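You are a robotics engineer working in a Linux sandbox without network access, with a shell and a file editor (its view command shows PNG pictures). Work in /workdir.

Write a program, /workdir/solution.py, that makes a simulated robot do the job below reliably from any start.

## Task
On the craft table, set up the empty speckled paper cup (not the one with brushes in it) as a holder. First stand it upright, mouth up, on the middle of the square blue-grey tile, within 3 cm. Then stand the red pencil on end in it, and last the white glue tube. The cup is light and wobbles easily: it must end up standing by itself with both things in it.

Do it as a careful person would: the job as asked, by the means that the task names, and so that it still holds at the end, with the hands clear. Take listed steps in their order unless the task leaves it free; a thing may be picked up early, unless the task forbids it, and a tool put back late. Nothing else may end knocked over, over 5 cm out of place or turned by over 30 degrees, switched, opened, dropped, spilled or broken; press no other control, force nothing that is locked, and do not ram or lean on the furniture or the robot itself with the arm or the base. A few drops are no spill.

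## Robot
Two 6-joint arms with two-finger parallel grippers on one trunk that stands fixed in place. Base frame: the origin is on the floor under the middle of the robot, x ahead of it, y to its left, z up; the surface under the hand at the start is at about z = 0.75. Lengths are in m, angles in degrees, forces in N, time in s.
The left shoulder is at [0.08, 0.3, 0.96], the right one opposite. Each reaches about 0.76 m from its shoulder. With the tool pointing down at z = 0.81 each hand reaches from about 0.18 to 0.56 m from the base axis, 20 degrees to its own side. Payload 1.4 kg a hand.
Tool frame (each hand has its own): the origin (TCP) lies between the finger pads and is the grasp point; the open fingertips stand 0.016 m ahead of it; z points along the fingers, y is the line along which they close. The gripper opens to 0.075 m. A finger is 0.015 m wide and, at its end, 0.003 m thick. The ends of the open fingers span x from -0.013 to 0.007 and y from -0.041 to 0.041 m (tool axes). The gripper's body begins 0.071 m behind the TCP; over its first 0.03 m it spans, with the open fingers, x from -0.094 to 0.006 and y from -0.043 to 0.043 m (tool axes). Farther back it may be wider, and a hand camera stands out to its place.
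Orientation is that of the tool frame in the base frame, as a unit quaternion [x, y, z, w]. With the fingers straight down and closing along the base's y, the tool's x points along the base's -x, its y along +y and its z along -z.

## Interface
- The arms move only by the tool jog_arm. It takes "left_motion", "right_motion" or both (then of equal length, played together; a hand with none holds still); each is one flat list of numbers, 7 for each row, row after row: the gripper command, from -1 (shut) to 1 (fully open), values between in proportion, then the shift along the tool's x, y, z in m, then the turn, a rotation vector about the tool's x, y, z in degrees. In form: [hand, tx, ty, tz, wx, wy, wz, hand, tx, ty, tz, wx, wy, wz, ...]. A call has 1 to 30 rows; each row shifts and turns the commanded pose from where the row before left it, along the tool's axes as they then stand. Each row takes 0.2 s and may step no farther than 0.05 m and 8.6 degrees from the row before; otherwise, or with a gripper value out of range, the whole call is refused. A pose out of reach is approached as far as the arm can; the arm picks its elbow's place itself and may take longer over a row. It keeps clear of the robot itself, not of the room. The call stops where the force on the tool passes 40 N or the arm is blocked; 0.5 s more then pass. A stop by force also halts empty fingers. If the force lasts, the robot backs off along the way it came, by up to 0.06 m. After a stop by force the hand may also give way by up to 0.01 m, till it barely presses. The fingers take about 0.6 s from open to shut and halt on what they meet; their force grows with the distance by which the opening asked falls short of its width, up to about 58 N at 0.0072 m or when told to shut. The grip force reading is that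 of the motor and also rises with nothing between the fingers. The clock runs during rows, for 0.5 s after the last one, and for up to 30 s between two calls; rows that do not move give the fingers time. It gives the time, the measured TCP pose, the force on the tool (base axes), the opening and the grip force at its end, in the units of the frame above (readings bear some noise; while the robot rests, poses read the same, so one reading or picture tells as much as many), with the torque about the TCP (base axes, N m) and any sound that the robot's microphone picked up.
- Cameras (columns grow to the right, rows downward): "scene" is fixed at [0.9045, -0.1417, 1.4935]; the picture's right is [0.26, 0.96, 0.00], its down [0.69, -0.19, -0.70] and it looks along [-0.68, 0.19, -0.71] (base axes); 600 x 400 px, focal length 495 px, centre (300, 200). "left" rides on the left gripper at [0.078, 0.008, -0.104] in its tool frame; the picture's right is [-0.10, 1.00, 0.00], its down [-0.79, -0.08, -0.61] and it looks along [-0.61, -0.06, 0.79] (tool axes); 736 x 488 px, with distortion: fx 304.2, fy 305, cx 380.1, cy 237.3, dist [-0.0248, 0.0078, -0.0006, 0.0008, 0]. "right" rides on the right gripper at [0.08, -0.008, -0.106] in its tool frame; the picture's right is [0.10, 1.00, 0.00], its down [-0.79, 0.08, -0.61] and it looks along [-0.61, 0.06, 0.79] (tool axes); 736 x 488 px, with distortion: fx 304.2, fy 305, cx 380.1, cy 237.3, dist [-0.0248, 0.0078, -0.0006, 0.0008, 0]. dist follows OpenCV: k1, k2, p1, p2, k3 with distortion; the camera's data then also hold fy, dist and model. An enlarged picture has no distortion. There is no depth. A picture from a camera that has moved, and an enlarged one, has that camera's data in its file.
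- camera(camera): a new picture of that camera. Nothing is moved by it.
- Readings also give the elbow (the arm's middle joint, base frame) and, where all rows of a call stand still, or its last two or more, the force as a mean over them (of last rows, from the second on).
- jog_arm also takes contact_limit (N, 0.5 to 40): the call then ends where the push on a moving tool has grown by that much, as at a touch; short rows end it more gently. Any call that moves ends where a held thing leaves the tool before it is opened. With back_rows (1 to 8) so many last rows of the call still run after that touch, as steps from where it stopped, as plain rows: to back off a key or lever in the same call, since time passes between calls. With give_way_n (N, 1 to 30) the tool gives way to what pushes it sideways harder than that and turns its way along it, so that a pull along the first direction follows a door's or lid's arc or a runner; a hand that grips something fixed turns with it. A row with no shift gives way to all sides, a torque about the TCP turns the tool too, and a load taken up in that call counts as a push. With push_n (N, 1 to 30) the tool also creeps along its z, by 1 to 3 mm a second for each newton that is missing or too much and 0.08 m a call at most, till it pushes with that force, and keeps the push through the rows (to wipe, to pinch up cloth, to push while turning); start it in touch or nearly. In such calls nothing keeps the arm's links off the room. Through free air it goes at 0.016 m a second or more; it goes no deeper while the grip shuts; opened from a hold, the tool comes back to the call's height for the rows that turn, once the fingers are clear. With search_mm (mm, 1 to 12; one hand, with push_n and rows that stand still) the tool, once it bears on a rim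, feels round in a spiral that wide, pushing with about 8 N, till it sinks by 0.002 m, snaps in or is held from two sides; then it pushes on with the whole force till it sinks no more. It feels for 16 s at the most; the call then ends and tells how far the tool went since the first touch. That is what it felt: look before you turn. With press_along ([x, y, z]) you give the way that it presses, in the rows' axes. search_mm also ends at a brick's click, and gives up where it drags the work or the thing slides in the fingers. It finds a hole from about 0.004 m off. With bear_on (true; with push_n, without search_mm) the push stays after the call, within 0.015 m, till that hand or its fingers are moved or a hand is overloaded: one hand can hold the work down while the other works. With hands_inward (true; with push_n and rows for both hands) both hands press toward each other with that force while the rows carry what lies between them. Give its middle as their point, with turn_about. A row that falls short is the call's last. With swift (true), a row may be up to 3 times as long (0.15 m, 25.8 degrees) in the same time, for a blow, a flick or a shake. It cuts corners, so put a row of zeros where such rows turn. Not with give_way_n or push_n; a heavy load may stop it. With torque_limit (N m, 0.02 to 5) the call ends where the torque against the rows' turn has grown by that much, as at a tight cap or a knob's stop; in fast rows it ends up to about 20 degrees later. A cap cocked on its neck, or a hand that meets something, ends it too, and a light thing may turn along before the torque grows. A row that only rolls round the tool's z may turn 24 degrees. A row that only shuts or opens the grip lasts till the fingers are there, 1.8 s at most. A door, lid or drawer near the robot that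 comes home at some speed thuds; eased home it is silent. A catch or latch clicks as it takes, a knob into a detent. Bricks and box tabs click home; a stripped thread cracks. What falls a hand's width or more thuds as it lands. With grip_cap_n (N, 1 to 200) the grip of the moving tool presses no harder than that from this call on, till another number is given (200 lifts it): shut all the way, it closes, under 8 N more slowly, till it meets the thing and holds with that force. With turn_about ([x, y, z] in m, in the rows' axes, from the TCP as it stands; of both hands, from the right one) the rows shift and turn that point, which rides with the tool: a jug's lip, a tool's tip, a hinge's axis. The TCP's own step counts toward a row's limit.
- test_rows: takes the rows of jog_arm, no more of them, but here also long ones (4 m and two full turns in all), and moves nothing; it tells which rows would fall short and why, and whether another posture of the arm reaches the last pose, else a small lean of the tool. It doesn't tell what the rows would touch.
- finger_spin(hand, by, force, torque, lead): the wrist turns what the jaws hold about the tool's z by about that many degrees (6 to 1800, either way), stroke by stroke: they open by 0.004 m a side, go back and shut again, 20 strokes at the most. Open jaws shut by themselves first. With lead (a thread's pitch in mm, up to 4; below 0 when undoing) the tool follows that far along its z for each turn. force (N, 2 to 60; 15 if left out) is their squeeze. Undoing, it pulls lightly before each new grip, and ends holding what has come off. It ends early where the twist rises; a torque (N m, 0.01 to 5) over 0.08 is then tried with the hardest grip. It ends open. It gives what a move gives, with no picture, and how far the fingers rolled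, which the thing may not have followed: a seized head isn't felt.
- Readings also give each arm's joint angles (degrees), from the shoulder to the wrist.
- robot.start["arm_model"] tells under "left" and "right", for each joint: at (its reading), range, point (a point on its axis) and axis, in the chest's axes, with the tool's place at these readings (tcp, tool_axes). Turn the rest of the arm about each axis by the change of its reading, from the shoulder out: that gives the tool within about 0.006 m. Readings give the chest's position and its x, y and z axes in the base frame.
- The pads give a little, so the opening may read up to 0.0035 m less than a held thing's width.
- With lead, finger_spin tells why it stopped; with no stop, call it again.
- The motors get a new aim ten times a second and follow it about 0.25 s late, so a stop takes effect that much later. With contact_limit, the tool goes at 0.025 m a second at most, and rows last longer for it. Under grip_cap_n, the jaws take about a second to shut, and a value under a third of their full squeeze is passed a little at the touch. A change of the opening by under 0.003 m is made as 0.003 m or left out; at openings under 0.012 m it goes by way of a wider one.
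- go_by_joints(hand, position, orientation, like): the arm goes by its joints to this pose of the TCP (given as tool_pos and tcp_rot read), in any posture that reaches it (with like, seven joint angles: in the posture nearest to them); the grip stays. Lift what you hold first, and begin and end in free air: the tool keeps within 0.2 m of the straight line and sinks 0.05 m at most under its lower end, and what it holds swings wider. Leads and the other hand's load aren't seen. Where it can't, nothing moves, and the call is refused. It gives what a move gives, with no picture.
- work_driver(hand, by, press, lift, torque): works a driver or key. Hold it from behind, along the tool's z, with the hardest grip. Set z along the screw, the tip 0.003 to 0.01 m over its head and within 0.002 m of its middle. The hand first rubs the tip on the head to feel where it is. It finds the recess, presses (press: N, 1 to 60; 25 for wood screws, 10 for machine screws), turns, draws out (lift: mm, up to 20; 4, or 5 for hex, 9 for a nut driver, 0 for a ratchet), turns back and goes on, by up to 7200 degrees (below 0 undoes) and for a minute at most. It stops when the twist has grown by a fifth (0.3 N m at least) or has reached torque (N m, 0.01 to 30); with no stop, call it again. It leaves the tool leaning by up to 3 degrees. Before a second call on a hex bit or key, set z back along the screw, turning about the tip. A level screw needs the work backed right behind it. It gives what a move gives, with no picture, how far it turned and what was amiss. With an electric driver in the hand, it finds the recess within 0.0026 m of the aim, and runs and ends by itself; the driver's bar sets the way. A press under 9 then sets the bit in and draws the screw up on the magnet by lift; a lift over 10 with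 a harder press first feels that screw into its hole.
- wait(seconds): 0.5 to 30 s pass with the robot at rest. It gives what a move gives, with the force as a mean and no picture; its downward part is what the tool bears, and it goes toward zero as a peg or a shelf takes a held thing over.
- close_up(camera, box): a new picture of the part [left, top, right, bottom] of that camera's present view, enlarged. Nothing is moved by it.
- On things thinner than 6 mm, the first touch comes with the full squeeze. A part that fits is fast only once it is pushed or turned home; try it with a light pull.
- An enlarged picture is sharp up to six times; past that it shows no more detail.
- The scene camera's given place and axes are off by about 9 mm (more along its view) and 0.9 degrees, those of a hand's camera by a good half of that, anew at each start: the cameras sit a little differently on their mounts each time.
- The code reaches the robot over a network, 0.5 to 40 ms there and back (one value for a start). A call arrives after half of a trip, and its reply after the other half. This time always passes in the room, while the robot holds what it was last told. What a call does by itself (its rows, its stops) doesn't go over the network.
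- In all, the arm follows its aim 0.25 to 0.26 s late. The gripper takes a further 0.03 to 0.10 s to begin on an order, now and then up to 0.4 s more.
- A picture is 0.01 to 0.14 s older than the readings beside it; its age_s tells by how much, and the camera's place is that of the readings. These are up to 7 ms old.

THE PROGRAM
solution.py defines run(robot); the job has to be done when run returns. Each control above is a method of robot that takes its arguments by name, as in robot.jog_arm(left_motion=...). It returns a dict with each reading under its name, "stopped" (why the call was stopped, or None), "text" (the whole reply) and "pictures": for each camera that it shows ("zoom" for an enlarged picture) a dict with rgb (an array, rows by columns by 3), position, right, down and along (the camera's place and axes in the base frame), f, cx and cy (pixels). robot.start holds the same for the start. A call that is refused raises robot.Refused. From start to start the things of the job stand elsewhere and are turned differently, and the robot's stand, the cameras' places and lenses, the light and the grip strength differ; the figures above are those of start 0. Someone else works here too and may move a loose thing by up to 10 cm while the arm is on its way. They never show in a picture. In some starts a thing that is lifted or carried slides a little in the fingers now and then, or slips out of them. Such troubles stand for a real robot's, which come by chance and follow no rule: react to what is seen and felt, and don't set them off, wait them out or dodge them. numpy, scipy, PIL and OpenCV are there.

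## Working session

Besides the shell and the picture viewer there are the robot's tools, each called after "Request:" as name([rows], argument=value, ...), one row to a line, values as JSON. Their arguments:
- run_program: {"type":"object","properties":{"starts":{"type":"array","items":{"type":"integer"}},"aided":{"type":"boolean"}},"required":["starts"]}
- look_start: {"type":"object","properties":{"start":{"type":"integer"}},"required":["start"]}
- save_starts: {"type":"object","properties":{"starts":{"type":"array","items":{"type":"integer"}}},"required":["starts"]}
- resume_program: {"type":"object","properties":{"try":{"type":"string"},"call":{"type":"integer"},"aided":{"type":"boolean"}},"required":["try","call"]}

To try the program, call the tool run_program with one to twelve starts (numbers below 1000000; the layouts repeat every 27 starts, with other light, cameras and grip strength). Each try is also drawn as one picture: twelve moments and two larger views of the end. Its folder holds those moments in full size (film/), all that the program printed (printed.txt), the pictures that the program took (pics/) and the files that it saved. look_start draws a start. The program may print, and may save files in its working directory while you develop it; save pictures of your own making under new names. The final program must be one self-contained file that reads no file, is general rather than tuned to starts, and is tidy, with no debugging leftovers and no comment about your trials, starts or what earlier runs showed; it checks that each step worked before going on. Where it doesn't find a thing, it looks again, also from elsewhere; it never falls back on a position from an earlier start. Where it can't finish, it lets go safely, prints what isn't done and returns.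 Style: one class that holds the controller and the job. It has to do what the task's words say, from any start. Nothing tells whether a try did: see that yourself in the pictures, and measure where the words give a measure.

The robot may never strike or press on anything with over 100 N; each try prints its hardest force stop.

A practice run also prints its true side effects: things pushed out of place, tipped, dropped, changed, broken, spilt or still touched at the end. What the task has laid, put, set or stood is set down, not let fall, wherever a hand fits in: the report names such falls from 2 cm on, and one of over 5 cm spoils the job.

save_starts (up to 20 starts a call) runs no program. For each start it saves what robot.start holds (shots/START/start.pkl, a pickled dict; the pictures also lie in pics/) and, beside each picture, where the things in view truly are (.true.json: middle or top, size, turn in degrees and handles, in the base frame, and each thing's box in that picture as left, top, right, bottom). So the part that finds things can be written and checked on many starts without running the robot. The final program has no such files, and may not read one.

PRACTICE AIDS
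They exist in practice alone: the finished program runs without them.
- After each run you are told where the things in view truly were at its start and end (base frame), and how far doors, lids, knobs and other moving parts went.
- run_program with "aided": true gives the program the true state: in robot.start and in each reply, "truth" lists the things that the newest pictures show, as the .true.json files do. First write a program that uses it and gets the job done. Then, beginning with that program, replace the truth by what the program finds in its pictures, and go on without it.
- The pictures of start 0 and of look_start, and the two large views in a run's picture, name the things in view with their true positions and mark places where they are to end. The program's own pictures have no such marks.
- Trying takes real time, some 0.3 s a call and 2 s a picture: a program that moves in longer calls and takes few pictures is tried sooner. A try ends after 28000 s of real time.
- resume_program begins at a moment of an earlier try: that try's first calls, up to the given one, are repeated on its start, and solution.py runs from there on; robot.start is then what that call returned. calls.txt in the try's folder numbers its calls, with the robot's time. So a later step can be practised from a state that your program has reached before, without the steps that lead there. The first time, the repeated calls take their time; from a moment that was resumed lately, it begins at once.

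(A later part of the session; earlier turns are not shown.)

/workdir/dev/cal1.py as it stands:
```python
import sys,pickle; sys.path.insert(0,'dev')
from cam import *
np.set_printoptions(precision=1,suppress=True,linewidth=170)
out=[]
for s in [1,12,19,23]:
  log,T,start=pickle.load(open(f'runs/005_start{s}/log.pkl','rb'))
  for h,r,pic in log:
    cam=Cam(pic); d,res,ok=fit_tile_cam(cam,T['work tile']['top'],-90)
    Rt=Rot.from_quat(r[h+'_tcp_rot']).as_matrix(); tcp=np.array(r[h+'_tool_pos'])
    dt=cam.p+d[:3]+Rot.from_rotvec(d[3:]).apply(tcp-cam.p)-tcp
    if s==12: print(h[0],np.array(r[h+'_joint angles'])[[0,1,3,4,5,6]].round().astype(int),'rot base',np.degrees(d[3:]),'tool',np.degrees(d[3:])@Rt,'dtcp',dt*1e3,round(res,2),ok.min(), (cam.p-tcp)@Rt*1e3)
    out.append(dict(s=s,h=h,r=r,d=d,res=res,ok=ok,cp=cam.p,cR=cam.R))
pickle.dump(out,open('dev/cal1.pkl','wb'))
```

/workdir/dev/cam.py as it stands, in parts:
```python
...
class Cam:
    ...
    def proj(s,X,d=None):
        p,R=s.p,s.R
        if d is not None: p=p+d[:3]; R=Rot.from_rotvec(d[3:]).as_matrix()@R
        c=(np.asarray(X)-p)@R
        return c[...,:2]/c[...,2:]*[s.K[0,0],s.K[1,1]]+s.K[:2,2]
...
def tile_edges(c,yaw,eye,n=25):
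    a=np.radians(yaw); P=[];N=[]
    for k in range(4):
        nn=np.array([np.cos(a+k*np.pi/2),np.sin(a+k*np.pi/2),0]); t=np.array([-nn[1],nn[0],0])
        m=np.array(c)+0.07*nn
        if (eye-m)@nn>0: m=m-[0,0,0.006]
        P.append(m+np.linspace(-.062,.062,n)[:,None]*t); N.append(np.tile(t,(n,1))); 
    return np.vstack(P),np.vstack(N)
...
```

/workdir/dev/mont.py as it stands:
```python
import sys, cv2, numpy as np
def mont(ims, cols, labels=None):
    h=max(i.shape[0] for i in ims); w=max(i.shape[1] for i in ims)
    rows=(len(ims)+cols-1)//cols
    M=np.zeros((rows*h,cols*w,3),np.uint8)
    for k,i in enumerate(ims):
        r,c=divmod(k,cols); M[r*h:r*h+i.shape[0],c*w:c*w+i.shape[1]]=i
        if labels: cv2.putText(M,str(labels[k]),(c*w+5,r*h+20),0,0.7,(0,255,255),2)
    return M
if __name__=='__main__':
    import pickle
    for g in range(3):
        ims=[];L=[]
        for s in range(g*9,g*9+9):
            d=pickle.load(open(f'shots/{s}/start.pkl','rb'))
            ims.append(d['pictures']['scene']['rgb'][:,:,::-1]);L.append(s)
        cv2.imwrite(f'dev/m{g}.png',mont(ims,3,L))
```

```bash
cd /workdir; cat > dev/a.py <<'E'
import sys,pickle,json,glob; sys.path.insert(0,'dev')
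seen={}
for f in glob.glob('shots/*/pics/*.true.json')+glob.glob('runs/*/pics/*.true.json'):
    for t in json.load(open(f))['things']: seen.setdefault(t['name'],t)
print(list(seen))
E
python3 dev/a.py; ls runs/005_start1/pics | head -8; cat > solution.py <<'E'
import numpy as np, pickle
from scipy.spatial.transform import Rotation as Rot
def pose(head,tilt,roll=0):
    return (Rot.from_euler('z',head,degrees=True)*Rot.from_euler('y',180-tilt,degrees=True)*Rot.from_euler('z',roll,degrees=True))
def run(robot):
    seen={}
    for h,p,R in [('left',[0.39,0.3,0.95],pose(0,10)),('left',[0.54,0.06,0.92],pose(-30,40)),('left',[0.45,0.05,0.9],pose(-30,15)),('left',[0.39,0.3,0.95],pose(0,10)),('right',[0.5,-0.1,0.92],pose(20,30))]:
        robot.go_by_joints(hand=h,position=p,orientation=R.as_quat().tolist())
        for t in robot.camera(camera=h)['truth']: seen[t['name']]=t
    for t in robot.close_up(camera='scene',box=[200,200,500,400])['truth']: seen[t['name']]=t
    pickle.dump(seen,open('seen.pkl','wb'))
E
```

```text
['paper cup', 'work tile', 'pencil', 'glue tube', 'mobile phone', 'unpainted heart', 'clay cat charm', 'unpainted bear', 'yellow swivel ring', 'bear key charm', 'acrylic clay roller', 'clay star bead', 'case snap tab', 'findings case', 'glue cap', 'phone side button', 'jump ring', 'case lid', 'star key clasp', 'pink clasp gate', 'pink swivel ring', 'charm clasp']
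000_left.json
000_left.png
000_right.json
000_right.png
000_scene.json
000_scene.png
003_left.json
003_left.png
```

Request:
run_program(starts=[1], aided=true)

```text
start 1: the program ran to its end; ended at 5 s after 11 calls; force stops 0; side effects: none; picture: runs/006_start1/film.png
truly, at the start (base frame, m): paper cup middle [0.602, 0.018, 0.806], turned -90.0 degrees; work tile top [0.42, 0.0, 0.756], turned -90.0 degrees; pencil middle [0.391, 0.195, 0.754], turned -174.0 degrees; glue tube middle [0.441, -0.147, 0.756], turned -86.0 degrees; mobile phone middle [0.377, -0.349, 0.755], turned -83.0 degrees; clay cat charm middle [0.46, -0.29, 0.757], turned -90.0 degrees; unpainted heart middle [0.434, 0.3, 0.754], turned -80.0 degrees; unpainted bear middle [0.371, 0.26, 0.754], turned -75.0 degrees; unpainted bear middle [0.351, 0.33, 0.754], turned -110.0 degrees; yellow swivel ring middle [0.455, -0.267, 0.752], turned to -0.0 degrees (shut -100.0, open 100.0); phone side button middle [0.412, -0.384, 0.755], slid to -0.0 (shut 0.0, open 0.001); unpainted heart middle [0.449, 0.366, 0.754], turned -125.0 degrees; bear key charm middle [0.446, -0.217, 0.754], turned -90.0 degrees; acrylic clay roller middle [0.41, 0.443, 0.762], turned -87.0 degrees; clay star bead middle [0.462, -0.166, 0.754], turned -91.0 degrees; case snap tab middle [0.57, -0.202, 0.817], turned to -0.0 degrees (shut 0.0, open 25.0)
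truly, at the end (base frame, m): paper cup middle [0.602, 0.018, 0.806], turned -90.0 degrees; work tile top [0.42, 0.0, 0.756], turned -90.0 degrees; pencil middle [0.391, 0.195, 0.754], turned -174.0 degrees; glue tube middle [0.441, -0.147, 0.756], turned -86.0 degrees; bottle cap middle [0.612, -0.054, 0.841], turned -43.0 degrees; case snap tab middle [0.57, -0.202, 0.817], turned to -0.0 degrees (shut 0.0, open 25.0); glue cap middle [0.492, -0.144, 0.759], turned -86.0 degrees; crumpled tissue middle [0.543, -0.089, 0.757]; blue swivel ring middle [0.467, -0.09, 0.752], turned to -0.0 degrees (shut 0.0, open 360.0); star key clasp middle [0.461, -0.102, 0.752], turned -90.0 degrees; blue clasp gate middle [0.455, -0.097, 0.752], turned to -0.0 degrees (shut 0.0, open 28.0); pliers handle middle [0.554, -0.109, 0.754], turned to -0.0 degrees (shut 0.0, open 34.0); paint bottle middle [0.612, -0.054, 0.796], turned -43.0 degrees; jewellery pliers middle [0.571, -0.076, 0.754], turned -90.0 degrees; clay star bead middle [0.462, -0.166, 0.754], turned -91.0 degrees; unpainted heart middle [0.434, 0.3, 0.754], turned -80.0 degrees
truly, parts that move: yellow swivel ring turns from -100 (shut) to 100 (open) degrees: -0 at the start, -0 to -0 on the way, -0 at the end; phone side button slides from 0 (shut) to 1 (open) mm: -0 at the start, -0 to -0 on the way, -0 at the end; case snap tab turns from 0 (shut) to 25 (open) degrees: -0 at the start, -0 to -0 on the way, -0 at the end; blue swivel ring turns from 0 (shut) to 360 (open) degrees: -0 at the start, -0 to -0 on the way, -0 at the end; blue clasp gate turns from 0 (shut) to 28 (open) degrees: -0 at the start, -0 to -0 on the way, -0 at the end; pliers handle turns from 0 (shut) to 34 (open) degrees: -0 at the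 start, -0 to -0 on the way, -0 at the end
```

```bash
cd /workdir; python3 -c "
import pickle,glob
d=pickle.load(open(sorted(glob.glob('runs/*/seen.pkl'))[-1],'rb'))
for k,t in d.items():
    if 'size' in t: print(k,t.get('centre',t.get('top')),t['size'],t.get('foot_top_z'))
"
```

```text
paper cup [0.602, 0.018, 0.806] [0.083, 0.083, 0.113] [0.75, 0.863]
work tile [0.42, 0.0, 0.756] [0.14, 0.14] None
pencil [0.391, 0.195, 0.754] [0.172, 0.008, 0.008] [0.75, 0.759]
glue tube [0.441, -0.147, 0.756] [0.024, 0.017, 0.112] [0.743, 0.769]
mobile phone [0.377, -0.349, 0.755] [0.076, 0.152, 0.01] [0.75, 0.76]
clay cat charm [0.46, -0.29, 0.757] [0.067, 0.063, 0.007] [0.754, 0.761]
bear key charm [0.446, -0.217, 0.754] [0.051, 0.038, 0.008] [0.75, 0.758]
clay star bead [0.462, -0.166, 0.754] [0.016, 0.017, 0.007] [0.75, 0.757]
unpainted heart [0.434, 0.3, 0.754] [0.04, 0.034, 0.007] [0.75, 0.757]
unpainted bear [0.351, 0.33, 0.754] [0.045, 0.037, 0.007] [0.75, 0.757]
findings case [0.566, -0.289, 0.758] [0.105, 0.069, 0.017] [0.75, 0.767]
bottle cap [0.612, -0.054, 0.841] [0.027, 0.027, 0.022] [0.83, 0.852]
paint bottle [0.612, -0.054, 0.796] [0.033, 0.033, 0.092] [0.75, 0.842]
jewellery pliers [0.571, -0.076, 0.754] [0.104, 0.079, 0.008] [0.75, 0.758]
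glazed work tile [0.42, 0.0, 0.753] [0.15, 0.15, 0.006] [0.75, 0.756]
star key clasp [0.461, -0.102, 0.752] [0.024, 0.022, 0.003] [0.75, 0.753]
glue cap [0.492, -0.144, 0.759] [0.01, 0.009, 0.022] [0.754, 0.765]
```

```bash
cd /workdir; sed -i 's/m=np.array(c)+0.07\*nn/m=np.array(c)+0.075*nn/; s/np.linspace(-.062,.062,n)/np.linspace(-.068,.068,n)/' dev/cam.py; python3 dev/cal1.py | awk '$0!~/ [0-9] \[/' | head -24; python3 dev/cal2.py
```

```text
l [ 7 15 97 75 82 31] rot base [-1.9 -0.3 -0.5] tool [1.7 0.5 0.8] dtcp [-3.  -0.2 11.8] 0.19 17 [  80.1    7.6 -106.1]
l [  3  30  73  59  67 -37] rot base [-1.4  0.2 -1.7] tool [ 1.8 -0.6  1. ] dtcp [-4.9  8.1  4.3] 0.02 17 [  79.8    7.3 -106. ]
l [ 11  30  72  73  86 -20] rot base [-1.8  1.  -1.1] tool [ 2.1 -0.   0.9] dtcp [-3.9  6.2  5.3] 0.02 18 [  79.4    7.4 -106.2]
l [ 53  37  82  63  92 -36] rot base [ 0.1  1.2 -0.7] tool [1.1 0.1 0.7] dtcp [-2.2  6.   2. ] 0.17 18 [  78.9    7.4 -106. ]
l [  4  -6 114  56  81 -23] rot base [-1.   0.4 -1.7] tool [ 1.6 -0.1  1.3] dtcp [-9.7  6.3 10.5] 0.01 18 [  79.4    7.5 -106. ]
l [46 28 74 63 98 51] rot base [-0.3  0.4 -1.4] tool [0.6 0.6 1.2] dtcp [-11.2   2.2   2.1] 0.24 17 [  79.9    7.3 -106.2]
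l [45 28 85 58 91  3] rot base [ 0.3  0.9 -1. ] tool [0.5 0.8 1. ] dtcp [-8.8  2.4  3.8] 0.03 16 [  79.8    7.4 -105.8]
l [ 15  28  71  69  77 -59] rot base [-1.   0.4 -1.4] tool [ 1.  -0.9  1.1] dtcp [-4.6  7.9  4.7] 0.24 18 [  79.3    7.2 -106.1]
l [ 39   9 109  46  86 -13] rot base [ 0.2  1.  -1.3] tool [1.  0.8 1. ] dtcp [-8.   6.3  6.6] 0.01 17 [  79.5    7.6 -105.8]
l [  5  18  78  74  59 -85] rot base [-12.2   0.5  -2.6] tool [  0.8 -12.4   0.5] dtcp [ 14.9 -31.6 -96.6] 0.24 16 [  79.4    7.5 -106. ]
l [ 6 18 92 76 76 40] rot base [-1.9 -0.5 -0.5] tool [1.7 0.8 0.8] dtcp [-2.  -0.4 12.2] 0.03 18 [  79.9    7.8 -106. ]
l [ 19   8  96  55  81 -32] rot base [-0.8  1.  -1.6] tool [ 1.8 -0.2  0.9] dtcp [-4.6  8.4  4.7] 0.03 18 [  79.5    7.1 -105.9]
l [  20   24   85   69   72 -100] rot base [-13.3   0.7  -1.4] tool [ -5.5 -12.1   2.1] dtcp [  6.4 -18.7 -80.2] 0.1 11 [  79.     7.5 -106. ]
l [ 23  27 113   8  73 -16] rot base [-0.4  0.5 -1.8] tool [1.6 0.2 1.1] dtcp [-4.5 10.3  2.4] 0.22 15 [  79.7    7.1 -105.8]
l [ 26   8 129  14  95  21] rot base [ 0.1  1.4 -2.3] tool [1.  1.6 1.9] dtcp [-9.3  5.2  8.1] 0.24 17 [  79.6    7.4 -106.4]
l [33 30 70 80 81 78] rot base [-1.3  0.  -0.8] tool [0.8 1.  0.9] dtcp [-4.8 -0.9  7.2] 0.06 17 [  80.1    7.7 -106.1]
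r [ 27  16 110  32  90  16] rot base [ 3.6  0.3 -1.9] tool [-2.7 -0.7  3. ] dtcp [-14.2  -6.    4.2] 0.24 17 [  78.9   -6.8 -105.5]
r [50 35 54 81 96 46] rot base [ 2.6  0.6 -2.5] tool [-2.1  0.3  3. ] dtcp [-18.4  -1.8  -0.7] 0.25 17 [  78.7   -6.7 -105.9]
r [  40   22   82   77   98 -101] rot base [ 3.6  1.3 -3.4] tool [ 1.5 -3.4  3.5] dtcp [ -1.5 -11.1  -0.5] 0.06 18 [  79.3   -9.2 -106.2]
r [35 39 58 82 91 47] rot base [ 2.3 -0.2 -3.1] tool [-2.2  0.3  3.2] dtcp [-13.9   3.6   3.4] 0.23 19 [  78.8   -6.5 -106.1]
r [52 34 68 66 98 25] rot base [ 2.8  0.9 -2.6] tool [-2.2 -0.3  3.2] dtcp [-16.4  -5.5  -2.1] 0.23 17 [  78.4   -7.2 -105.8]
r [ 28  39  66  64  79 -60] rot base [ 3.7  1.1 -2.6] tool [-0.4 -3.5  3. ] dtcp [ -7.2 -12.7   1.1] 0.23 19 [  78.6   -8.8 -105.8]
r [ 31   8 108  54  91  30] rot base [ 3.   0.2 -2.8] tool [-2.5 -0.   3.3] dtcp [-15.8  -1.1   6.4] 0.23 13 [  79.1   -6.7 -105.9]
r [ 40  46  63  62  85 -44] rot base [ 3.1  1.6 -2.8] tool [-1.4 -2.8  3.2] dtcp [ -5.4 -13.7   0.1] 0.25 18 [  78.3   -8.2 -105.9]
none
1 l 16 q [ 0.34 -2.35  2.3  -2.82  0.7   0.25] m [ 6.75 -0.95 -7.57] [ 0.28 -0.12 -0.32] []
1 r 10 q [ 0.53 -1.66  2.58 -2.85 -0.13 -1.34] m [ 4.88 -2.44  5.82] [ 0.41 -1.03 -2.5 ] []
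12 l 14 q [-0.45  0.49 -0.3   0.32 -0.91 -0.85] m [ 5.59  3.23 -8.81] [ 0.75 -0.11  0.64] []
12 r 11 q [-1.21 -2.32  2.95 -1.38 -2.79  1.13] m [10.61  3.27  2.48] [ 0.11 -0.78  0.89] []
19 l 16 q [ 0.83 -1.15  2.08 -2.4   0.63  0.15] m [ 6.19  0.12 -8.49] [-0.49 -0.31  1.06] []
19 r 7 q [-1.84  4.89 -6.49  8.44 -0.31 -1.33] m [-0.6  -4.   -7.46] [ 0.08 -0.49 -0.37] []
23 l 15 q [ 1.15 -1.63  2.93 -3.49  1.74  2.29] m [ 12.37  -5.81 -18.65] [ 0.11 -0.81 -2.05] []
23 r 14 q [-0.12 -0.64  1.85 -1.69 -0.7   0.57] m [-2.22 -1.18  3.76] [ 0.31 -0.26  1.94] []
[2.43 2.47 2.9  0.46 0.36 0.25]
sag
1 l 16 q [ 0.41 -4.13  1.13 -3.29  0.77  0.25] m [ 6.61 -0.65 -8.24] [ 0.15  0.11 -0.41] [ 1.    1.11  0.42 -1.92]
1 r 10 q [ 0.51 -2.16  1.52 -3.38 -0.2  -1.35] m [ 4.34 -2.49  5.03] [ 0.43 -1.08 -2.52] [ 0.26  0.93  0.91 -0.82]
12 l 14 q [-0.45 -0.64 -1.06  0.07 -0.79 -0.9 ] m [ 5.76  3.47 -8.51] [0.62 0.04 0.58] [ 0.59  0.55  0.54 -2.94]
12 r 11 q [-1.27 -3.32  1.66 -1.88 -2.86  1.08] m [9.75 3.27 0.94] [ 0.15 -0.79  0.88] [ 0.48  1.28  0.54 -0.6 ]
19 l 16 q [ 0.86 -3.73  1.73 -2.61  0.82  0.1 ] m [ 6.51  0.03 -9.26] [-0.39 -0.11  0.92] [ 1.22  0.45 -0.07 -2.62]
19 r 7 q [-1.83  5.27 -3.25  7.89 -0.06 -1.2 ] m [ 0.52 -3.52 -4.04] [-0.31 -0.84 -0.47] [ 0.03 -3.96  3.36 -1.49]
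23 l 15 q [ 0.91 -3.54  2.15 -2.74  1.51  2.32] m [ 11.84  -6.38 -15.18] [-0.01 -0.58 -1.79] [ 0.95  0.02  0.2  -0.71]
23 r 14 q [-0.15 -1.48  1.51 -1.82 -0.69  0.55] m [-2.3  -1.17  4.32] [ 0.26 -0.27  1.94] [ 0.4   0.2   0.62 -1.08]
[2.27 2.28 2.21 0.36 0.35 0.24]
sag+sign
1 l 16 q [ 0.45 -4.09  1.13 -3.28  0.79  0.28] m [ 6.86 -0.75 -8.33] [ 0.17  0.13 -0.42] [ 1.    1.05  0.39 -1.91 -0.16  0.02 -0.33]
1 r 10 q [ 0.53 -2.05  1.5  -3.42 -0.12 -1.36] m [ 4.56 -2.55  4.56] [ 0.42 -1.06 -2.46] [ 0.25  0.92  0.85 -1.28 -0.29 -0.62 -0.32]
12 l 14 q [-0.4  -0.47 -1.02  0.1  -0.77 -0.88] m [ 6.23  3.38 -8.81] [0.64 0.03 0.55] [ 0.56  0.42  0.5  -2.77 -0.29 -0.11 -0.45]
12 r 11 q [-1.23 -3.37  1.68 -2.06 -2.79  1.06] m [9.52 3.25 0.11] [ 0.13 -0.85  0.94] [ 0.54  1.29  0.71 -2.07 -0.31 -0.91 -0.3 ]
19 l 16 q [ 0.84 -3.79  1.7  -2.58  0.8   0.11] m [ 6.19 -0.07 -9.04] [-0.37 -0.03  0.94] [ 1.22  0.54 -0.14 -2.49  0.23  0.37  0.16]
19 r 7 q [-1.74  5.47 -3.2   7.87  0.28 -1.21] m [ 0.55 -3.48 -3.86] [-0.32 -0.87 -0.49] [-0.08 -3.95  3.4  -1.58 -0.47 -1.34  0.29]
23 l 15 q [ 1.01 -3.81  2.09 -2.58  1.51  2.32] m [ 11.1   -6.22 -14.2 ] [ 0.02 -0.51 -1.89] [ 0.99  0.14 -0.02 -0.48  0.88  0.36  0.05]
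23 r 14 q [-0.13 -1.45  1.62 -1.79 -0.7   0.57] m [-2.13 -1.24  4.18] [ 0.28 -0.25  1.93] [ 0.38  0.12  0.52 -0.89 -0.19  0.1  -0.17]
[2.25 2.37 2.22 0.31 0.37 0.24]
```

```bash
cd /workdir; cat > dev/a.py <<'E'
import sys,pickle; sys.path.insert(0,'dev')
from cam import *
from mont import mont
ims=[]
for s,i in [(12,3),(12,26),(19,30),(23,24)]:
    log,T,start=pickle.load(open(f'runs/005_start{s}/log.pkl','rb'))
    h,r,pic=log[i]; cam=Cam(pic)
    u,v=cam.proj(np.array(T['work tile']['top'])).astype(int); v=max(v,100); u=min(max(u,120),616)
    c=cam.rgb[v-100:v+100,u-120:u+120]
    f=cv2.GaussianBlur(c.astype(np.float32),(0,0),0.8); b=np.log((f[...,2]+10)/(f[...,0]+10))
    ims.append(cv2.resize(c[:,:,::-1],None,fx=1.8,fy=1.8,interpolation=cv2.INTER_CUBIC))
    ims.append(cv2.resize(cv2.cvtColor(np.clip(128+b*400,0,255).astype(np.uint8),cv2.COLOR_GRAY2BGR),None,fx=1.8,fy=1.8,interpolation=cv2.INTER_CUBIC))
cv2.imwrite('dev/m0.png',mont(ims,4))
E
python3 dev/a.py
```

```text
(no output)
```

View /workdir/dev/m0.png

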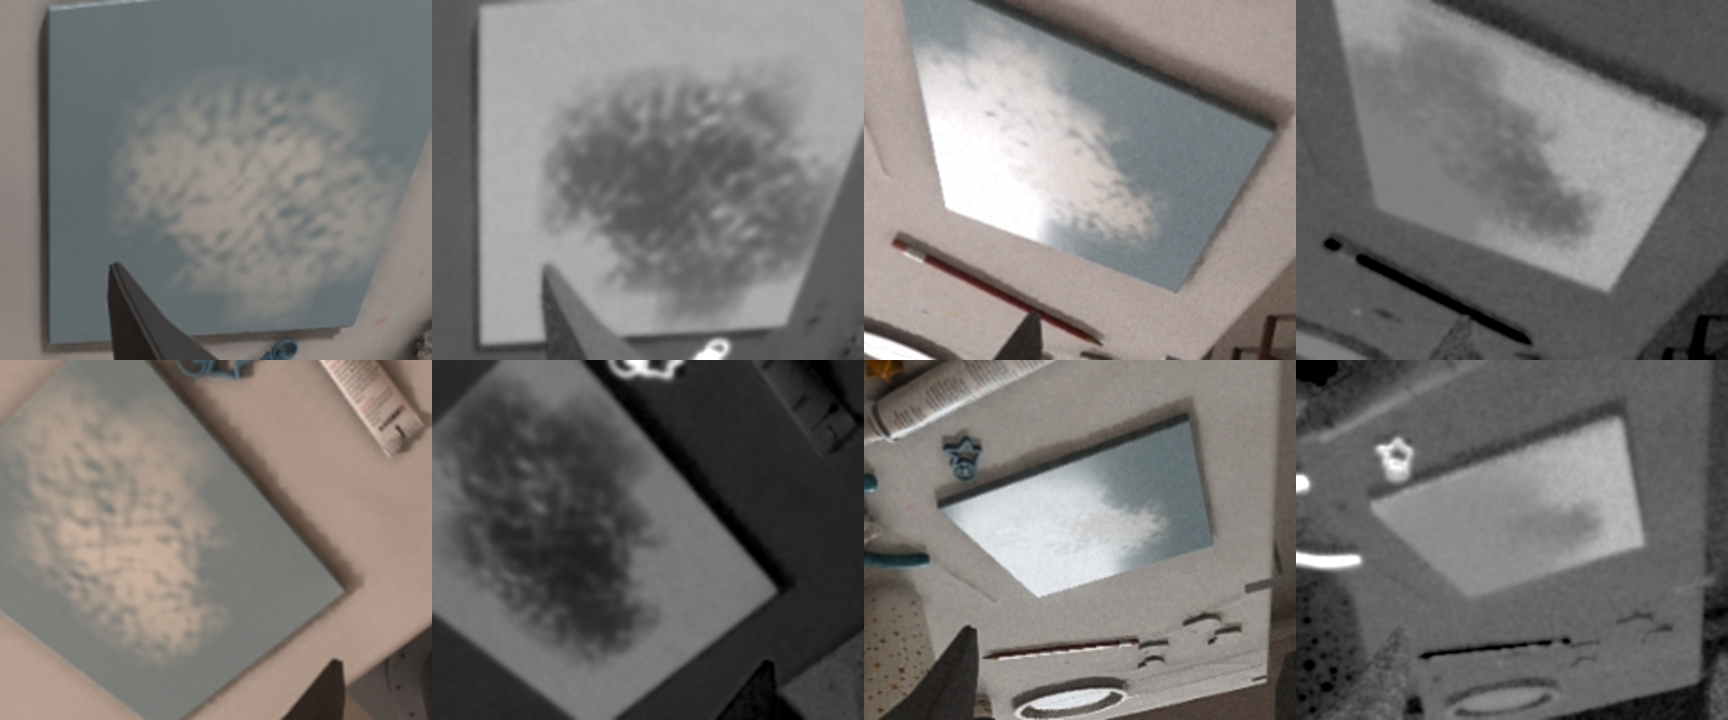

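```bash
cd /workdir; cat > dev/a.py <<'E'
import sys,pickle; sys.path.insert(0,'dev')
from cam import *
from mont import mont
np.set_printoptions(precision=4,suppress=True,linewidth=170)
# mean mount and mean picture in tool-plane coordinates
M={}
for h in ['left','right']:
    P=[];Rs=[]
    for s in [1,12,19,23]:
        for hh,r,pic in pickle.load(open(f'runs/005_start{s}/log.pkl','rb'))[0]:
            if hh!=h: continue
            Rt=Rot.from_quat(r[h+'_tcp_rot']).as_matrix(); P.append((pic['position']-np.array(r[h+'_tool_pos']))@Rt); Rs.append(Rt.T@np.array([pic['right'],pic['down'],pic['along']]).T)
    M[h]=(np.mean(P,0),Rot.from_matrix(Rs).mean().as_matrix()); print(h,M[h][0],np.degrees(Rot.from_matrix(M[h][1]).as_rotvec()),np.std(P,0))
ims=[]
for h in ['left','right']:
    st=[];tips=[]
    for s in range(40):
        d=pickle.load(open(f'shots/{s}/start.pkl','rb')); cam=Cam(d['pictures'][h]); cam.p,cam.R=M[h]
        g=cv2.GaussianBlur(cam.rgb.astype(np.float32).max(2),(0,0),0.7); st.append(g/np.percentile(g,70))
    med=np.median(st,0); im=cv2.cvtColor(np.clip(med*220,0,255).astype(np.uint8),cv2.COLOR_GRAY2BGR)
    lo=np.percentile(st,85,0) if False else None
    m=med<0.62
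    def back(uv,axis,val):
        r=cam.R@np.r_[(np.array(uv)-cam.K[:2,2])/[cam.K[0,0],cam.K[1,1]],1]; return cam.p+r*(val-cam.p[axis])/r[axis]
    for sg in (-1,1):
        u0,v0=cam.proj([0.007,sg*0.039,0.016]).astype(int)
        for v in list(range(v0-4,v0+20,3))+list(range(v0+20,v0+190,20)):
            uc=int(cam.proj([0.007,sg*0.0385,0.016])[0]+sg*(v-v0)*0.25)
            if not m[v,uc]: continue
            a=uc;b=uc
            while m[v,a] and a>0:a-=1
            while m[v,b] and b<735:b+=1
            o,i=(a+.5,b-.5) if sg<0 else (b-.5,a+.5)
            print(h,sg,v-v0,'outer',back((o,v),0,0.007)*1e3//.1/10,'inner',back((i,v),1,sg*0.0375)*1e3//.1/10)
    ims.append(im)
cv2.imwrite('dev/m0.png',mont(ims,2))
E
python3 dev/a.py
```

```text
left [ 0.0796  0.0078 -0.1061] [-28.4595 -31.4071  91.7726] [0.0004 0.0004 0.0003]
right [ 0.0797 -0.008  -0.106 ] [-30.5269 -27.7287  81.1015] [0.001  0.001  0.0004]
left -1 11 outer [  7.  -39.4   7.2] inner [ -2.5 -37.5  20.7]
left -1 14 outer [  7.  -40.2   4.9] inner [ -4.4 -37.5  20.9]
left -1 17 outer [  7.  -41.    2.7] inner [ -6.4 -37.5  21.1]
left -1 20 outer [  7.  -41.4   0.5] inner [ -7.4 -37.5  19.8]
left -1 40 outer [  7.  -44.5 -12.6] inner [-14.9 -37.5  12.8]
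left -1 60 outer [  7.  -48.8 -23.7] inner [-21.1 -37.5   4.7]
left -1 80 outer [  7.  -53.3 -33.3] inner [-25.9 -37.5  -4.2]
left -1 100 outer [  7.  -56.5 -41.7] inner [-31.7 -37.5 -11.7]
left -1 120 outer [  7.  -59.7 -49.2] inner [-36.1 -37.5 -19.8]
left -1 140 outer [  7.  -61.3 -55.9] inner [-41.4 -37.5 -26.8]
left -1 160 outer [  7.  -58.5 -62.2] inner [-46.7 -37.5 -33.5]
left -1 180 outer [  7.  -54.1 -67.8] inner [-53.1 -37.5 -39.4]
left 1 11 outer [ 7.  41.4  6.2] inner [ 5.6 37.4  9. ]
left 1 14 outer [ 7.  41.7  3.8] inner [ 0.9 37.4 13.9]
left 1 17 outer [ 7.  41.9  1.4] inner [ 0.7 37.4 11.7]
left 1 20 outer [ 7.  42.5 -1. ] inner [-1.8 37.4 13.1]
left 1 40 outer [  7.   49.4 -15.5] inner [-10.   37.4   8.4]
left 1 60 outer [  7.   52.5 -27.3] inner [-21.4  37.4   7.2]
left 1 80 outer [  7.   55.5 -37.2] inner [-26.7  37.4  -1.3]
left 1 100 outer [  7.   60.2 -45.9] inner [-28.5  37.4 -12.4]
left 1 120 outer [  7.   60.2 -53.1] inner [-34.9  37.4 -18.5]
left 1 140 outer [  7.   60.  -59.4] inner [-36.1  37.4 -28.1]
left 1 160 outer [  7.   60.2 -65.1] inner [ 722.2   37.4 -499.1]
left 1 180 outer [  7.   79.8 -71.1] inner [ 611.7   37.4 -392.1]
right -1 2 outer [  7.  -41.7  14.4] inner [  8.7 -37.5  12.1]
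right -1 5 outer [  7.  -41.6  11.8] inner [  5.2 -37.5  15.4]
right -1 8 outer [  7.  -41.8   9.2] inner [  5.  -37.5  13.1]
right -1 11 outer [  7.  -42.1   6.6] inner [  2.5 -37.5  14.6]
right -1 14 outer [  7.  -43.9   3.9] inner [ -0.1 -37.5  16.1]
right -1 17 outer [  7.  -44.1   1.5] inner [ -1.5 -37.5  15.6]
right -1 20 outer [  7.  -44.3  -0.8] inner [ -2.9 -37.5  15.2]
right -1 40 outer [  7.  -49.  -15.1] inner [ -9.8 -37.5   8.6]
right -1 60 outer [  7.  -53.5 -27. ] inner [-16.6 -37.5   2.1]
right -1 80 outer [  7.  -57.8 -37.1] inner [-20.3 -37.5  -7.5]
right -1 100 outer [  7.  -62.6 -45.9] inner [-25.1 -37.5 -15. ]
right -1 120 outer [  7.  -62.8 -53.1] inner [-29.8 -37.5 -22.2]
right -1 140 outer [  7.  -61.9 -59.3] inner [-34.3 -37.5 -29. ]
right -1 160 outer [  7.  -61.7 -64.9] inner [-43.7 -37.5 -32.6]
right -1 180 outer [  7.  -61.  -69.9] inner [ 622.6  -37.5 -398.5]
right 1 8 outer [ 7.  41.3  9.5] inner [ 4.6 37.4 12.6]
right 1 11 outer [ 7.  41.6  7.2] inner [ 2.  37.4 13.9]
right 1 14 outer [ 7.  41.9  4.9] inner [ 0.2 37.4 14. ]
right 1 17 outer [ 7.  42.3  2.6] inner [-4.5 37.4 18. ]
right 1 20 outer [ 7.  42.6  0.4] inner [-5.4 37.4 16.8]
right 1 40 outer [  7.   46.5 -12.6] inner [-12.8  37.4  10. ]
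right 1 60 outer [  7.   50.6 -23.7] inner [-18.9  37.4   2.1]
right 1 80 outer [  7.   80.8 -30.9] inner [-24.8  37.4  -5.5]
right 1 100 outer [  7.   73.1 -40.5] inner [-31.8  37.4 -11.9]
right 1 120 outer [  7.   66.5 -48.8] inner [-54.4  37.4  -6.9]
right 1 140 outer [  7.   67.7 -55.5] inner [-49.5  37.4 -21.9]
right 1 160 outer [  7.   62.7 -61.9] inner [-53.5  37.4 -29.8]
right 1 180 outer [  7.   53.3 -67.8] inner [-68.   37.4 -32.2]
```

View /workdir/dev/m0.png

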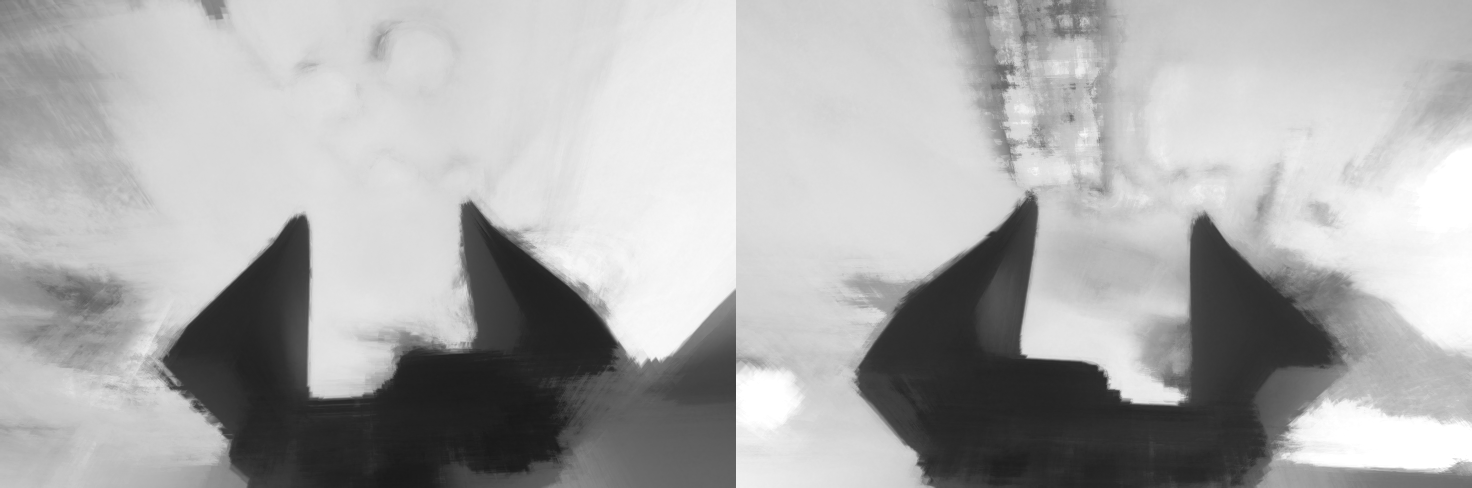

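```bash
cd /workdir; cat > dev/vis.py <<'E'
import numpy as np, cv2
from types import SimpleNamespace as NS
from scipy.spatial.transform import Rotation as Rot
from scipy.optimize import least_squares
from scipy import ndimage as ndi
TABLE=0.75; TILE=0.15; TILE_TOP=0.756
MOUNT={'left':(np.array([0.0797,0.008,-0.106]),Rot.from_rotvec([-28.46,-31.41,91.77],degrees=True).as_matrix()),
       'right':(np.array([0.0797,-0.008,-0.106]),Rot.from_rotvec([-30.53,-27.73,81.10],degrees=True).as_matrix())}
def turn(v): return cv2.Rodrigues(np.asarray(v,float))[0]
def unit(v): return v/(np.linalg.norm(v,axis=-1,keepdims=True)+1e-12)
def make_view(pic):
    K=np.array([[pic['f'],0,pic['cx']],[0,pic.get('fy',pic['f']),pic['cy']],[0,0,1.]])
    rgb=pic['rgb']
    if pic.get('dist') is not None: rgb=cv2.undistort(rgb,K,np.array(pic['dist'],float))
    lg=np.log(cv2.GaussianBlur(rgb.astype(np.float32),(0,0),0.8)+12)
    return NS(p=np.array(pic['position'],float),R=Rot.from_matrix(np.array([pic['right'],pic['down'],pic['along']]).T).as_matrix(),K=K,rgb=rgb,
      light=lg.mean(2),blue=cv2.GaussianBlur(lg[...,2]-lg[...,0],(0,0),0.7),red=lg[...,0]-lg[...,1],free=(rgb.max(2)>0).astype(np.float32))
def project(v,X,d=None):
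    p,R=(v.p,v.R) if d is None else (v.p+d[:3],turn(d[3:])@v.R)
    c=(np.asarray(X)-p)@R
    return c[...,:2]/np.maximum(c[...,2:],1e-3)*[v.K[0,0],v.K[1,1]]+v.K[:2,2]
def sample(im,uv):
    return ndi.map_coordinates(im,[uv[...,1],uv[...,0]],order=1,mode='constant',cval=np.nan)
OUTER=np.array([[0.016,0.0025],[0.005,0.004],[0,0.005],[-0.013,0.009],[-0.025,0.014],[-0.037,0.019],[-0.048,0.023],[-0.056,0.024]])
INNER=np.array([[-0.002,0.016],[-0.012,0.009],[-0.019,0.003],[-0.024,-0.005],[-0.029,-0.013],[-0.034,-0.02],[-0.039,-0.028]])
def finger_poly(w,sg,OUTER=OUTER,INNER=INNER):
    return np.array([[0.007,sg*(w/2+t),z] for z,t in OUTER[::-1]]+[[0.007,sg*w/2,0.016]]+[[x,sg*w/2,z] for x,z in INNER])
def tile_outline(x,eye):
    a=x[2]+np.repeat(np.arange(4),24)*np.pi/2
    out=np.c_[np.cos(a),np.sin(a),0*a]; along=np.c_[-np.sin(a),np.cos(a),0*a]
    P=np.r_[x[:2],TILE_TOP]+out*TILE/2+along*np.tile(np.linspace(-.068,.068,24),4)[:,None]
    return P,along,out
def normals(v,P,T,O,d=None):
    uv=project(v,P,d); t=unit(project(v,P+1e-3*T,d)-uv); n=np.c_[t[:,1],-t[:,0]]
    return uv,n*np.sign(((project(v,P+1e-3*O,d)-uv)*n).sum(1))[:,None]
def peaks(g,o):
    g=np.nan_to_num(g,nan=0); k=g.argmax(1); return o[k],g.max(1),(k>0)&(k<len(o)-1)
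def tile_edges(v,x,rad,d=None):
    P,T,O=tile_outline(x,v.p); uv,n=normals(v,P,T,O,d)
    side=np.maximum(((project(v,P-[0,0,TILE_TOP-TABLE],d)-uv)*n).sum(1),0)[:,None,None]
    o=np.arange(-rad,rad+.01,.25); q=uv[:,None]+o[None,:,None]*n[:,None]; n1=n[:,None]
    blue=sample(v.blue,q-1.2*n1)-sample(v.blue,q+(side+1.2)*n1)
    sharp=sample(v.blue,q+(side-1.2)*n1)-sample(v.blue,q+(side+1.2)*n1)
    step=sample(v.light,q-n1)-sample(v.light,q+n1)
    near=side[...,0]>1.5
    g=np.where(near,np.clip(blue,-1,.2)+.5*np.clip(sharp,-.1,.1)+.5*np.clip(np.abs(step),0,.4)*(blue>.02),np.clip(blue,-1,.4)+.3*np.abs(step)*(blue>.02))
    g=g*(sample(v.free,q)>.99)
    g=ndi.uniform_filter1d(np.nan_to_num(g).reshape(4,24,-1),3,axis=1).reshape(96,-1)
    off,s,ok=peaks(g,o)
    return ok&(s>0.05),uv+off[:,None]*n,n,near[:,0]
def top_view(v,im,centre,half,step,z):
    g=np.arange(-half,half+step/2,step); X,Y=np.meshgrid(centre[0]+g,centre[1]+g,indexing='ij')
    uv=project(v,np.stack([X,Y,np.full_like(X,z)],-1)).astype(np.float32)
    return cv2.remap(im,uv[...,0],uv[...,1],cv2.INTER_LINEAR,borderValue=0),cv2.remap(v.free,uv[...,0],uv[...,1],cv2.INTER_LINEAR,borderValue=0)>.99,g
def search_tile(v,centre,half,yaws):
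    st=0.003
    b,ok,g=top_view(v,v.blue,centre,half+0.12,st,TILE_TOP); l=top_view(v,v.light,centre,half+0.12,st,TILE_TOP)[0]
    cloth=ok&(l>np.percentile(l[ok],50)); b=np.clip((b-np.median(b[cloth]))/0.12,0,1)*ok*(l>np.median(l[cloth])-1.0)
    k=np.arange(-.123,.124,st); X,Y=np.meshgrid(k,k,indexing='ij'); best=(-9,)
    for a in yaws:
        r=np.maximum(np.abs(X*np.cos(a)+Y*np.sin(a)),np.abs(-X*np.sin(a)+Y*np.cos(a)))-TILE/2
        i=(r<0)&(r>-.018); e=(r>0.002)&(r<.014)
        s=cv2.filter2D(b.astype(np.float32),-1,(i/i.sum()-e/e.sum()).astype(np.float32),borderType=cv2.BORDER_CONSTANT)
        j=np.unravel_index(s.argmax(),s.shape)
        if s[j]>best[0]: best=(s[j],np.array([centre[0]+g[j[0]],centre[1]+g[j[1]],a]))
    return best
def hide_hand(v,h,w):
    t=NS(p=MOUNT[h][0],R=MOUNT[h][1],K=v.K); m=np.zeros(v.free.shape,np.uint8)
    for sg in (-1,1): cv2.fillPoly(m,[project(t,finger_poly(w,sg)).astype(np.int32)],1)
    m[335:]=1
    v.free=v.free*(1-cv2.dilate(m,cv2.getStructuringElement(cv2.MORPH_ELLIPSE,(31,31))))
E
cat > dev/cal3.py <<'E'
import sys,pickle; sys.path.insert(0,'dev')
from vis import *
np.set_printoptions(precision=1,suppress=True,linewidth=170)
out=[]
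for s in [1,12,19,23]:
  log,T,start=pickle.load(open(f'runs/005_start{s}/log.pkl','rb'))
  x=np.r_[T['work tile']['top'][:2],0]
  for i,(h,r,pic) in enumerate(log):
    v=make_view(pic); hide_hand(v,h,0.075)
    sc,x1=search_tile(v,x,0.08,np.radians(np.arange(-12,13,4)))
    # shift camera so that the found pose is the true one
    Rz=turn([0,0,-x1[2]]); d=np.r_[np.r_[x[:2],0]+Rz@(v.p-np.r_[x1[:2],0])-v.p,0,0,-x1[2]]
    P=tile_outline(x,v.p)[0]
    for rad in [14,10,6,3,2]:
        ok,tg,n,near=tile_edges(v,x,rad,d)
        fn=lambda d:np.r_[((project(v,P,d)-tg)*n).sum(1)[ok],d[:3]*rad/.05,d[3:]*rad/.2]
        R=least_squares(fn,d,loss='cauchy',f_scale=rad/5); d=R.x
    res=R.fun[:-6]; J=np.array([(fn(d+e*1e-5)-fn(d))[:-6]/1e-5 for e in np.eye(6)]).T
    g=np.abs(res)<1; H=J[g].T@J[g]
    cnt=np.zeros(96); cnt[ok]=g
    o=dict(s=s,i=i,h=h,r=r,d=d,H=H,ok=cnt.reshape(4,-1).sum(1),cp=v.p,cR=v.R); out.append(o)
    if s==12 or o['ok'].min()<8: print(s,i,h[0],round(float(sc),2),d[:3]*1e3,np.degrees(d[3:]),o['ok'],round(np.std(res[g]),2))
pickle.dump(out,open('dev/cal3.pkl','wb'))
E
python3 dev/cal3.py
```

```text
1 4 l 0.62 [-11.1  -1.4   9.3] [ 0.5 -2.9  0.2] [ 2. 24. 24. 21.] 0.11
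1 14 l 0.37 [-4.2 -1.8  9.6] [ 0.8 -2.9 -0. ] [ 0. 21. 23. 14.] 0.17
1 17 l 0.41 [-7.   5.2 14. ] [ 1.1 -2.9  0.2] [20. 19.  7.  9.] 0.16
1 25 r 0.45 [ 3.3 -4.8 -1.6] [-0.6 -4.4  3.4] [ 6. 10. 24. 23.] 0.21
1 35 r 0.79 [ 3.7  1.1 -6.8] [ 1.5 -2.6  4.2] [22. 19. 23.  0.] 0.18
12 0 l 0.73 [-3.   1.7 11.1] [-1.7 -0.3 -0.4] [22. 24. 24. 24.] 0.14
12 1 l 0.8 [-1.1  6.2  7.6] [-0.5  0.2 -1.8] [21. 24. 24. 21.] 0.19
12 2 l 0.59 [-1.4  5.3  2.8] [-1.5  1.  -1.2] [ 1. 24. 24. 21.] 0.17
12 3 l 0.72 [2.9 5.5 3.6] [ 0.2  1.6 -0.8] [24. 24. 24. 13.] 0.25
12 4 l 0.62 [-7.2  2.7  9.8] [-0.5  0.3 -1.5] [ 6. 24. 24. 17.] 0.06
12 5 l 0.58 [-4.4  7.4  2.1] [ 0.4  0.4 -1.9] [14. 24. 24. 18.] 0.18
12 6 l 0.85 [-3.2  6.1 10. ] [-0.4  1.9 -1.5] [19. 24. 24. 24.] 0.12
12 7 l 0.8 [-3.9  4.2  4.6] [-0.   1.1 -1.2] [12. 23. 24. 24.] 0.12
12 8 l 0.74 [0.7 5.5 1.2] [-0.9  0.6 -1.6] [22. 24. 23.  9.] 0.22
12 9 l 0.76 [-3.9  6.   4.5] [-0.   0.7 -1.3] [12. 24. 24. 24.] 0.12
12 10 l 0.83 [1.5 4.  3.7] [-0.6 -0.2 -1.4] [24. 24. 24. 21.] 0.17
12 11 l 0.74 [-2.7  1.4 12.2] [-1.6 -0.4 -0.4] [23. 24. 24. 24.] 0.14
12 12 l 0.86 [-3.7  5.4  7.1] [-0.   0.6 -1.5] [21. 24. 24. 22.] 0.22
12 13 l 0.77 [3.8 6.4 3.7] [-0.6  0.3 -0.9] [24. 24. 24. 11.] 0.12
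12 14 l 0.42 [-1.4 -0.   2.2] [-0.8 -1.2 -0.7] [ 0. 21. 24. 12.] 0.26
12 15 l 0.63 [3.3 7.4 3.9] [-0.7 -0.7 -0.6] [21. 24. 24. 19.] 0.15
12 16 l 0.53 [-0.8  7.7  3.5] [ 0.  -0.2 -1.2] [19. 24.  8. 13.] 0.3
12 17 l 0.46 [-1.9  5.1  5.2] [-0.2 -0.7 -1.1] [20. 19.  2. 12.] 0.16
12 18 l 0.73 [-0.6 10.4  4. ] [ 0.1  0.6 -2. ] [22. 24. 24. 16.] 0.2
12 19 l 0.78 [-5.9  5.8  4.4] [-0.4  0.8 -1.8] [14. 24. 24. 21.] 0.11
12 20 l 0.71 [-3.4  6.2  5.9] [-0.6 -0.3 -1.6] [20. 24. 24. 14.] 0.1
12 21 l 0.82 [ 3.2  2.3 14.4] [-1.2  1.5 -0.7] [14. 24. 24. 24.] 0.15
12 22 r 0.68 [-12.8  -5.4   1.2] [ 3.6  0.4 -1.8] [16. 24. 24. 24.] 0.26
12 23 r 0.46 [ -9.  -11.7  -1.6] [ 3.5  0.1 -2.7] [24. 24. 24. 18.] 0.27
12 24 r 0.78 [-11.5   2.9   5.6] [ 2.1  1.8 -2.8] [15. 21. 24. 24.] 0.14
12 25 r 0.43 [ -9.7 -13.8  -4. ] [ 4.2  0.2 -1.3] [11. 18. 24. 22.] 0.31
12 26 r 0.72 [ -4.7 -16.   -3. ] [ 2.8  2.2 -1.9] [24. 24. 24. 24.] 0.19
12 27 r 0.69 [ -4.3 -19.1  -1.5] [ 3.1  0.8 -3.5] [24. 18. 13. 24.] 0.12
12 28 r 0.83 [-6.2  0.5  9.1] [ 2.8  1.3 -3. ] [17. 24. 24. 24.] 0.21
12 29 r 0.49 [ -6.  -13.2  -6.1] [ 4.1  0.5 -1.8] [24. 17. 20. 23.] 0.19
12 30 r 0.63 [-16.2 -10.2  -3.4] [ 3.4  0.5 -2.2] [ 9. 24. 24. 24.] 0.21
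12 31 r 0.65 [ -8.4 -15.1  -2.8] [ 2.9  1.8 -1.6] [24. 21. 24. 24.] 0.22
12 32 r 0.77 [-12.2  -3.3   2.8] [ 2.4  2.  -2.7] [16. 24. 24. 24.] 0.18
12 33 r 0.71 [-10.1 -15.7  -5.6] [ 3.5  1.  -2.5] [23. 17. 24. 24.] 0.16
12 34 r 0.67 [-11.   -2.9   7.7] [ 3.3  1.  -2.6] [ 7. 24. 24. 24.] 0.12
12 35 r 0.82 [-10.  -18.2  -5.1] [ 3.2  1.1 -2.9] [19. 20. 23. 24.] 0.19
12 36 r 0.76 [-9.8 -0.4  7.9] [ 3.8  0.5 -2.2] [22. 24. 18. 24.] 0.19
12 37 r 0.57 [ -6.8 -15.6  -6.1] [ 3.7  0.7 -2.8] [21. 24. 24. 24.] 0.17
12 38 r 0.59 [ -9.7 -11.5   0.1] [ 3.6  0.4 -1.2] [24. 24. 24. 24.] 0.15
12 39 r 0.56 [ -5.8 -13.   -1.7] [ 3.8  0.8 -1.7] [24. 24. 24. 24.] 0.23
12 40 r 0.36 [ -9.   65.5 -28.1] [ 1.6 -0.1 -0.8] [ 2.  4. 16. 19.] 0.31
12 41 r 0.78 [ 4.4 -3.1  9.5] [ 2.7  1.2 -3.4] [17. 24. 20. 19.] 0.19
12 42 r 0.54 [-10.5  -9.9  -0.1] [ 3.7  0.  -1.1] [24. 24. 24. 24.] 0.16
12 43 r 0.66 [-11.7 -17.8  -7.6] [ 4.4  0.3 -2.4] [20. 24. 24. 24.] 0.17
19 22 r 0.54 [ 7.3 -8.7 11.3] [-2.6  7.  -0.2] [ 6. 23. 24. 24.] 0.15
19 23 r 0.75 [ 6.  -2.3  6.3] [ 0.  8. -0.] [ 5. 24. 24. 24.] 0.13
19 25 r 0.52 [ 6.8 -3.4  5.7] [0.8 7.9 0.4] [ 7. 22. 24. 24.] 0.22
19 28 r 0.4 [ 4.8 -1.5 -3.9] [0.2 8.2 0. ] [24.  7. 24. 24.] 0.17
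19 35 r 0.38 [  3.5 -14.1   8.1] [-3.1  5.8  0.3] [ 0. 22. 24.  8.] 0.23
19 40 r 0.42 [  6.4 -15.6   9. ] [-4.   6.   0.1] [ 7. 13. 24. 24.] 0.21
19 41 r 0.4 [ 3.3 -9.9 -0.3] [-2.3  7.2 -0.2] [24. 11.  0. 24.] 0.2
23 4 l 0.38 [  3.5 -59.4 -16.2] [ 0.1 -3.4  5.9] [ 4. 18. 15.  5.] 0.26
23 8 l 0.67 [-18.5   2.5  13.1] [ 0.1 -1.7  3.2] [20. 24. 17.  5.] 0.18
23 17 l 0.41 [ 33.1 -50.3   3.8] [ 3.7  1.1 -0.9] [ 4. 19.  8. 11.] 0.32
23 18 l 0.33 [-13.5 -84.2  -1.8] [ 4.2 -2.   6.9] [13. 13.  4.  6.] 0.28
23 28 r 0.72 [ 5.6  2.6 -5.1] [ 1.6  0.4 -2.1] [ 7. 21. 24. 24.] 0.16
23 43 r 0.52 [ 9.6  2.2 -1.4] [ 1.9  0.7 -1.4] [24. 22.  0. 17.] 0.24
```

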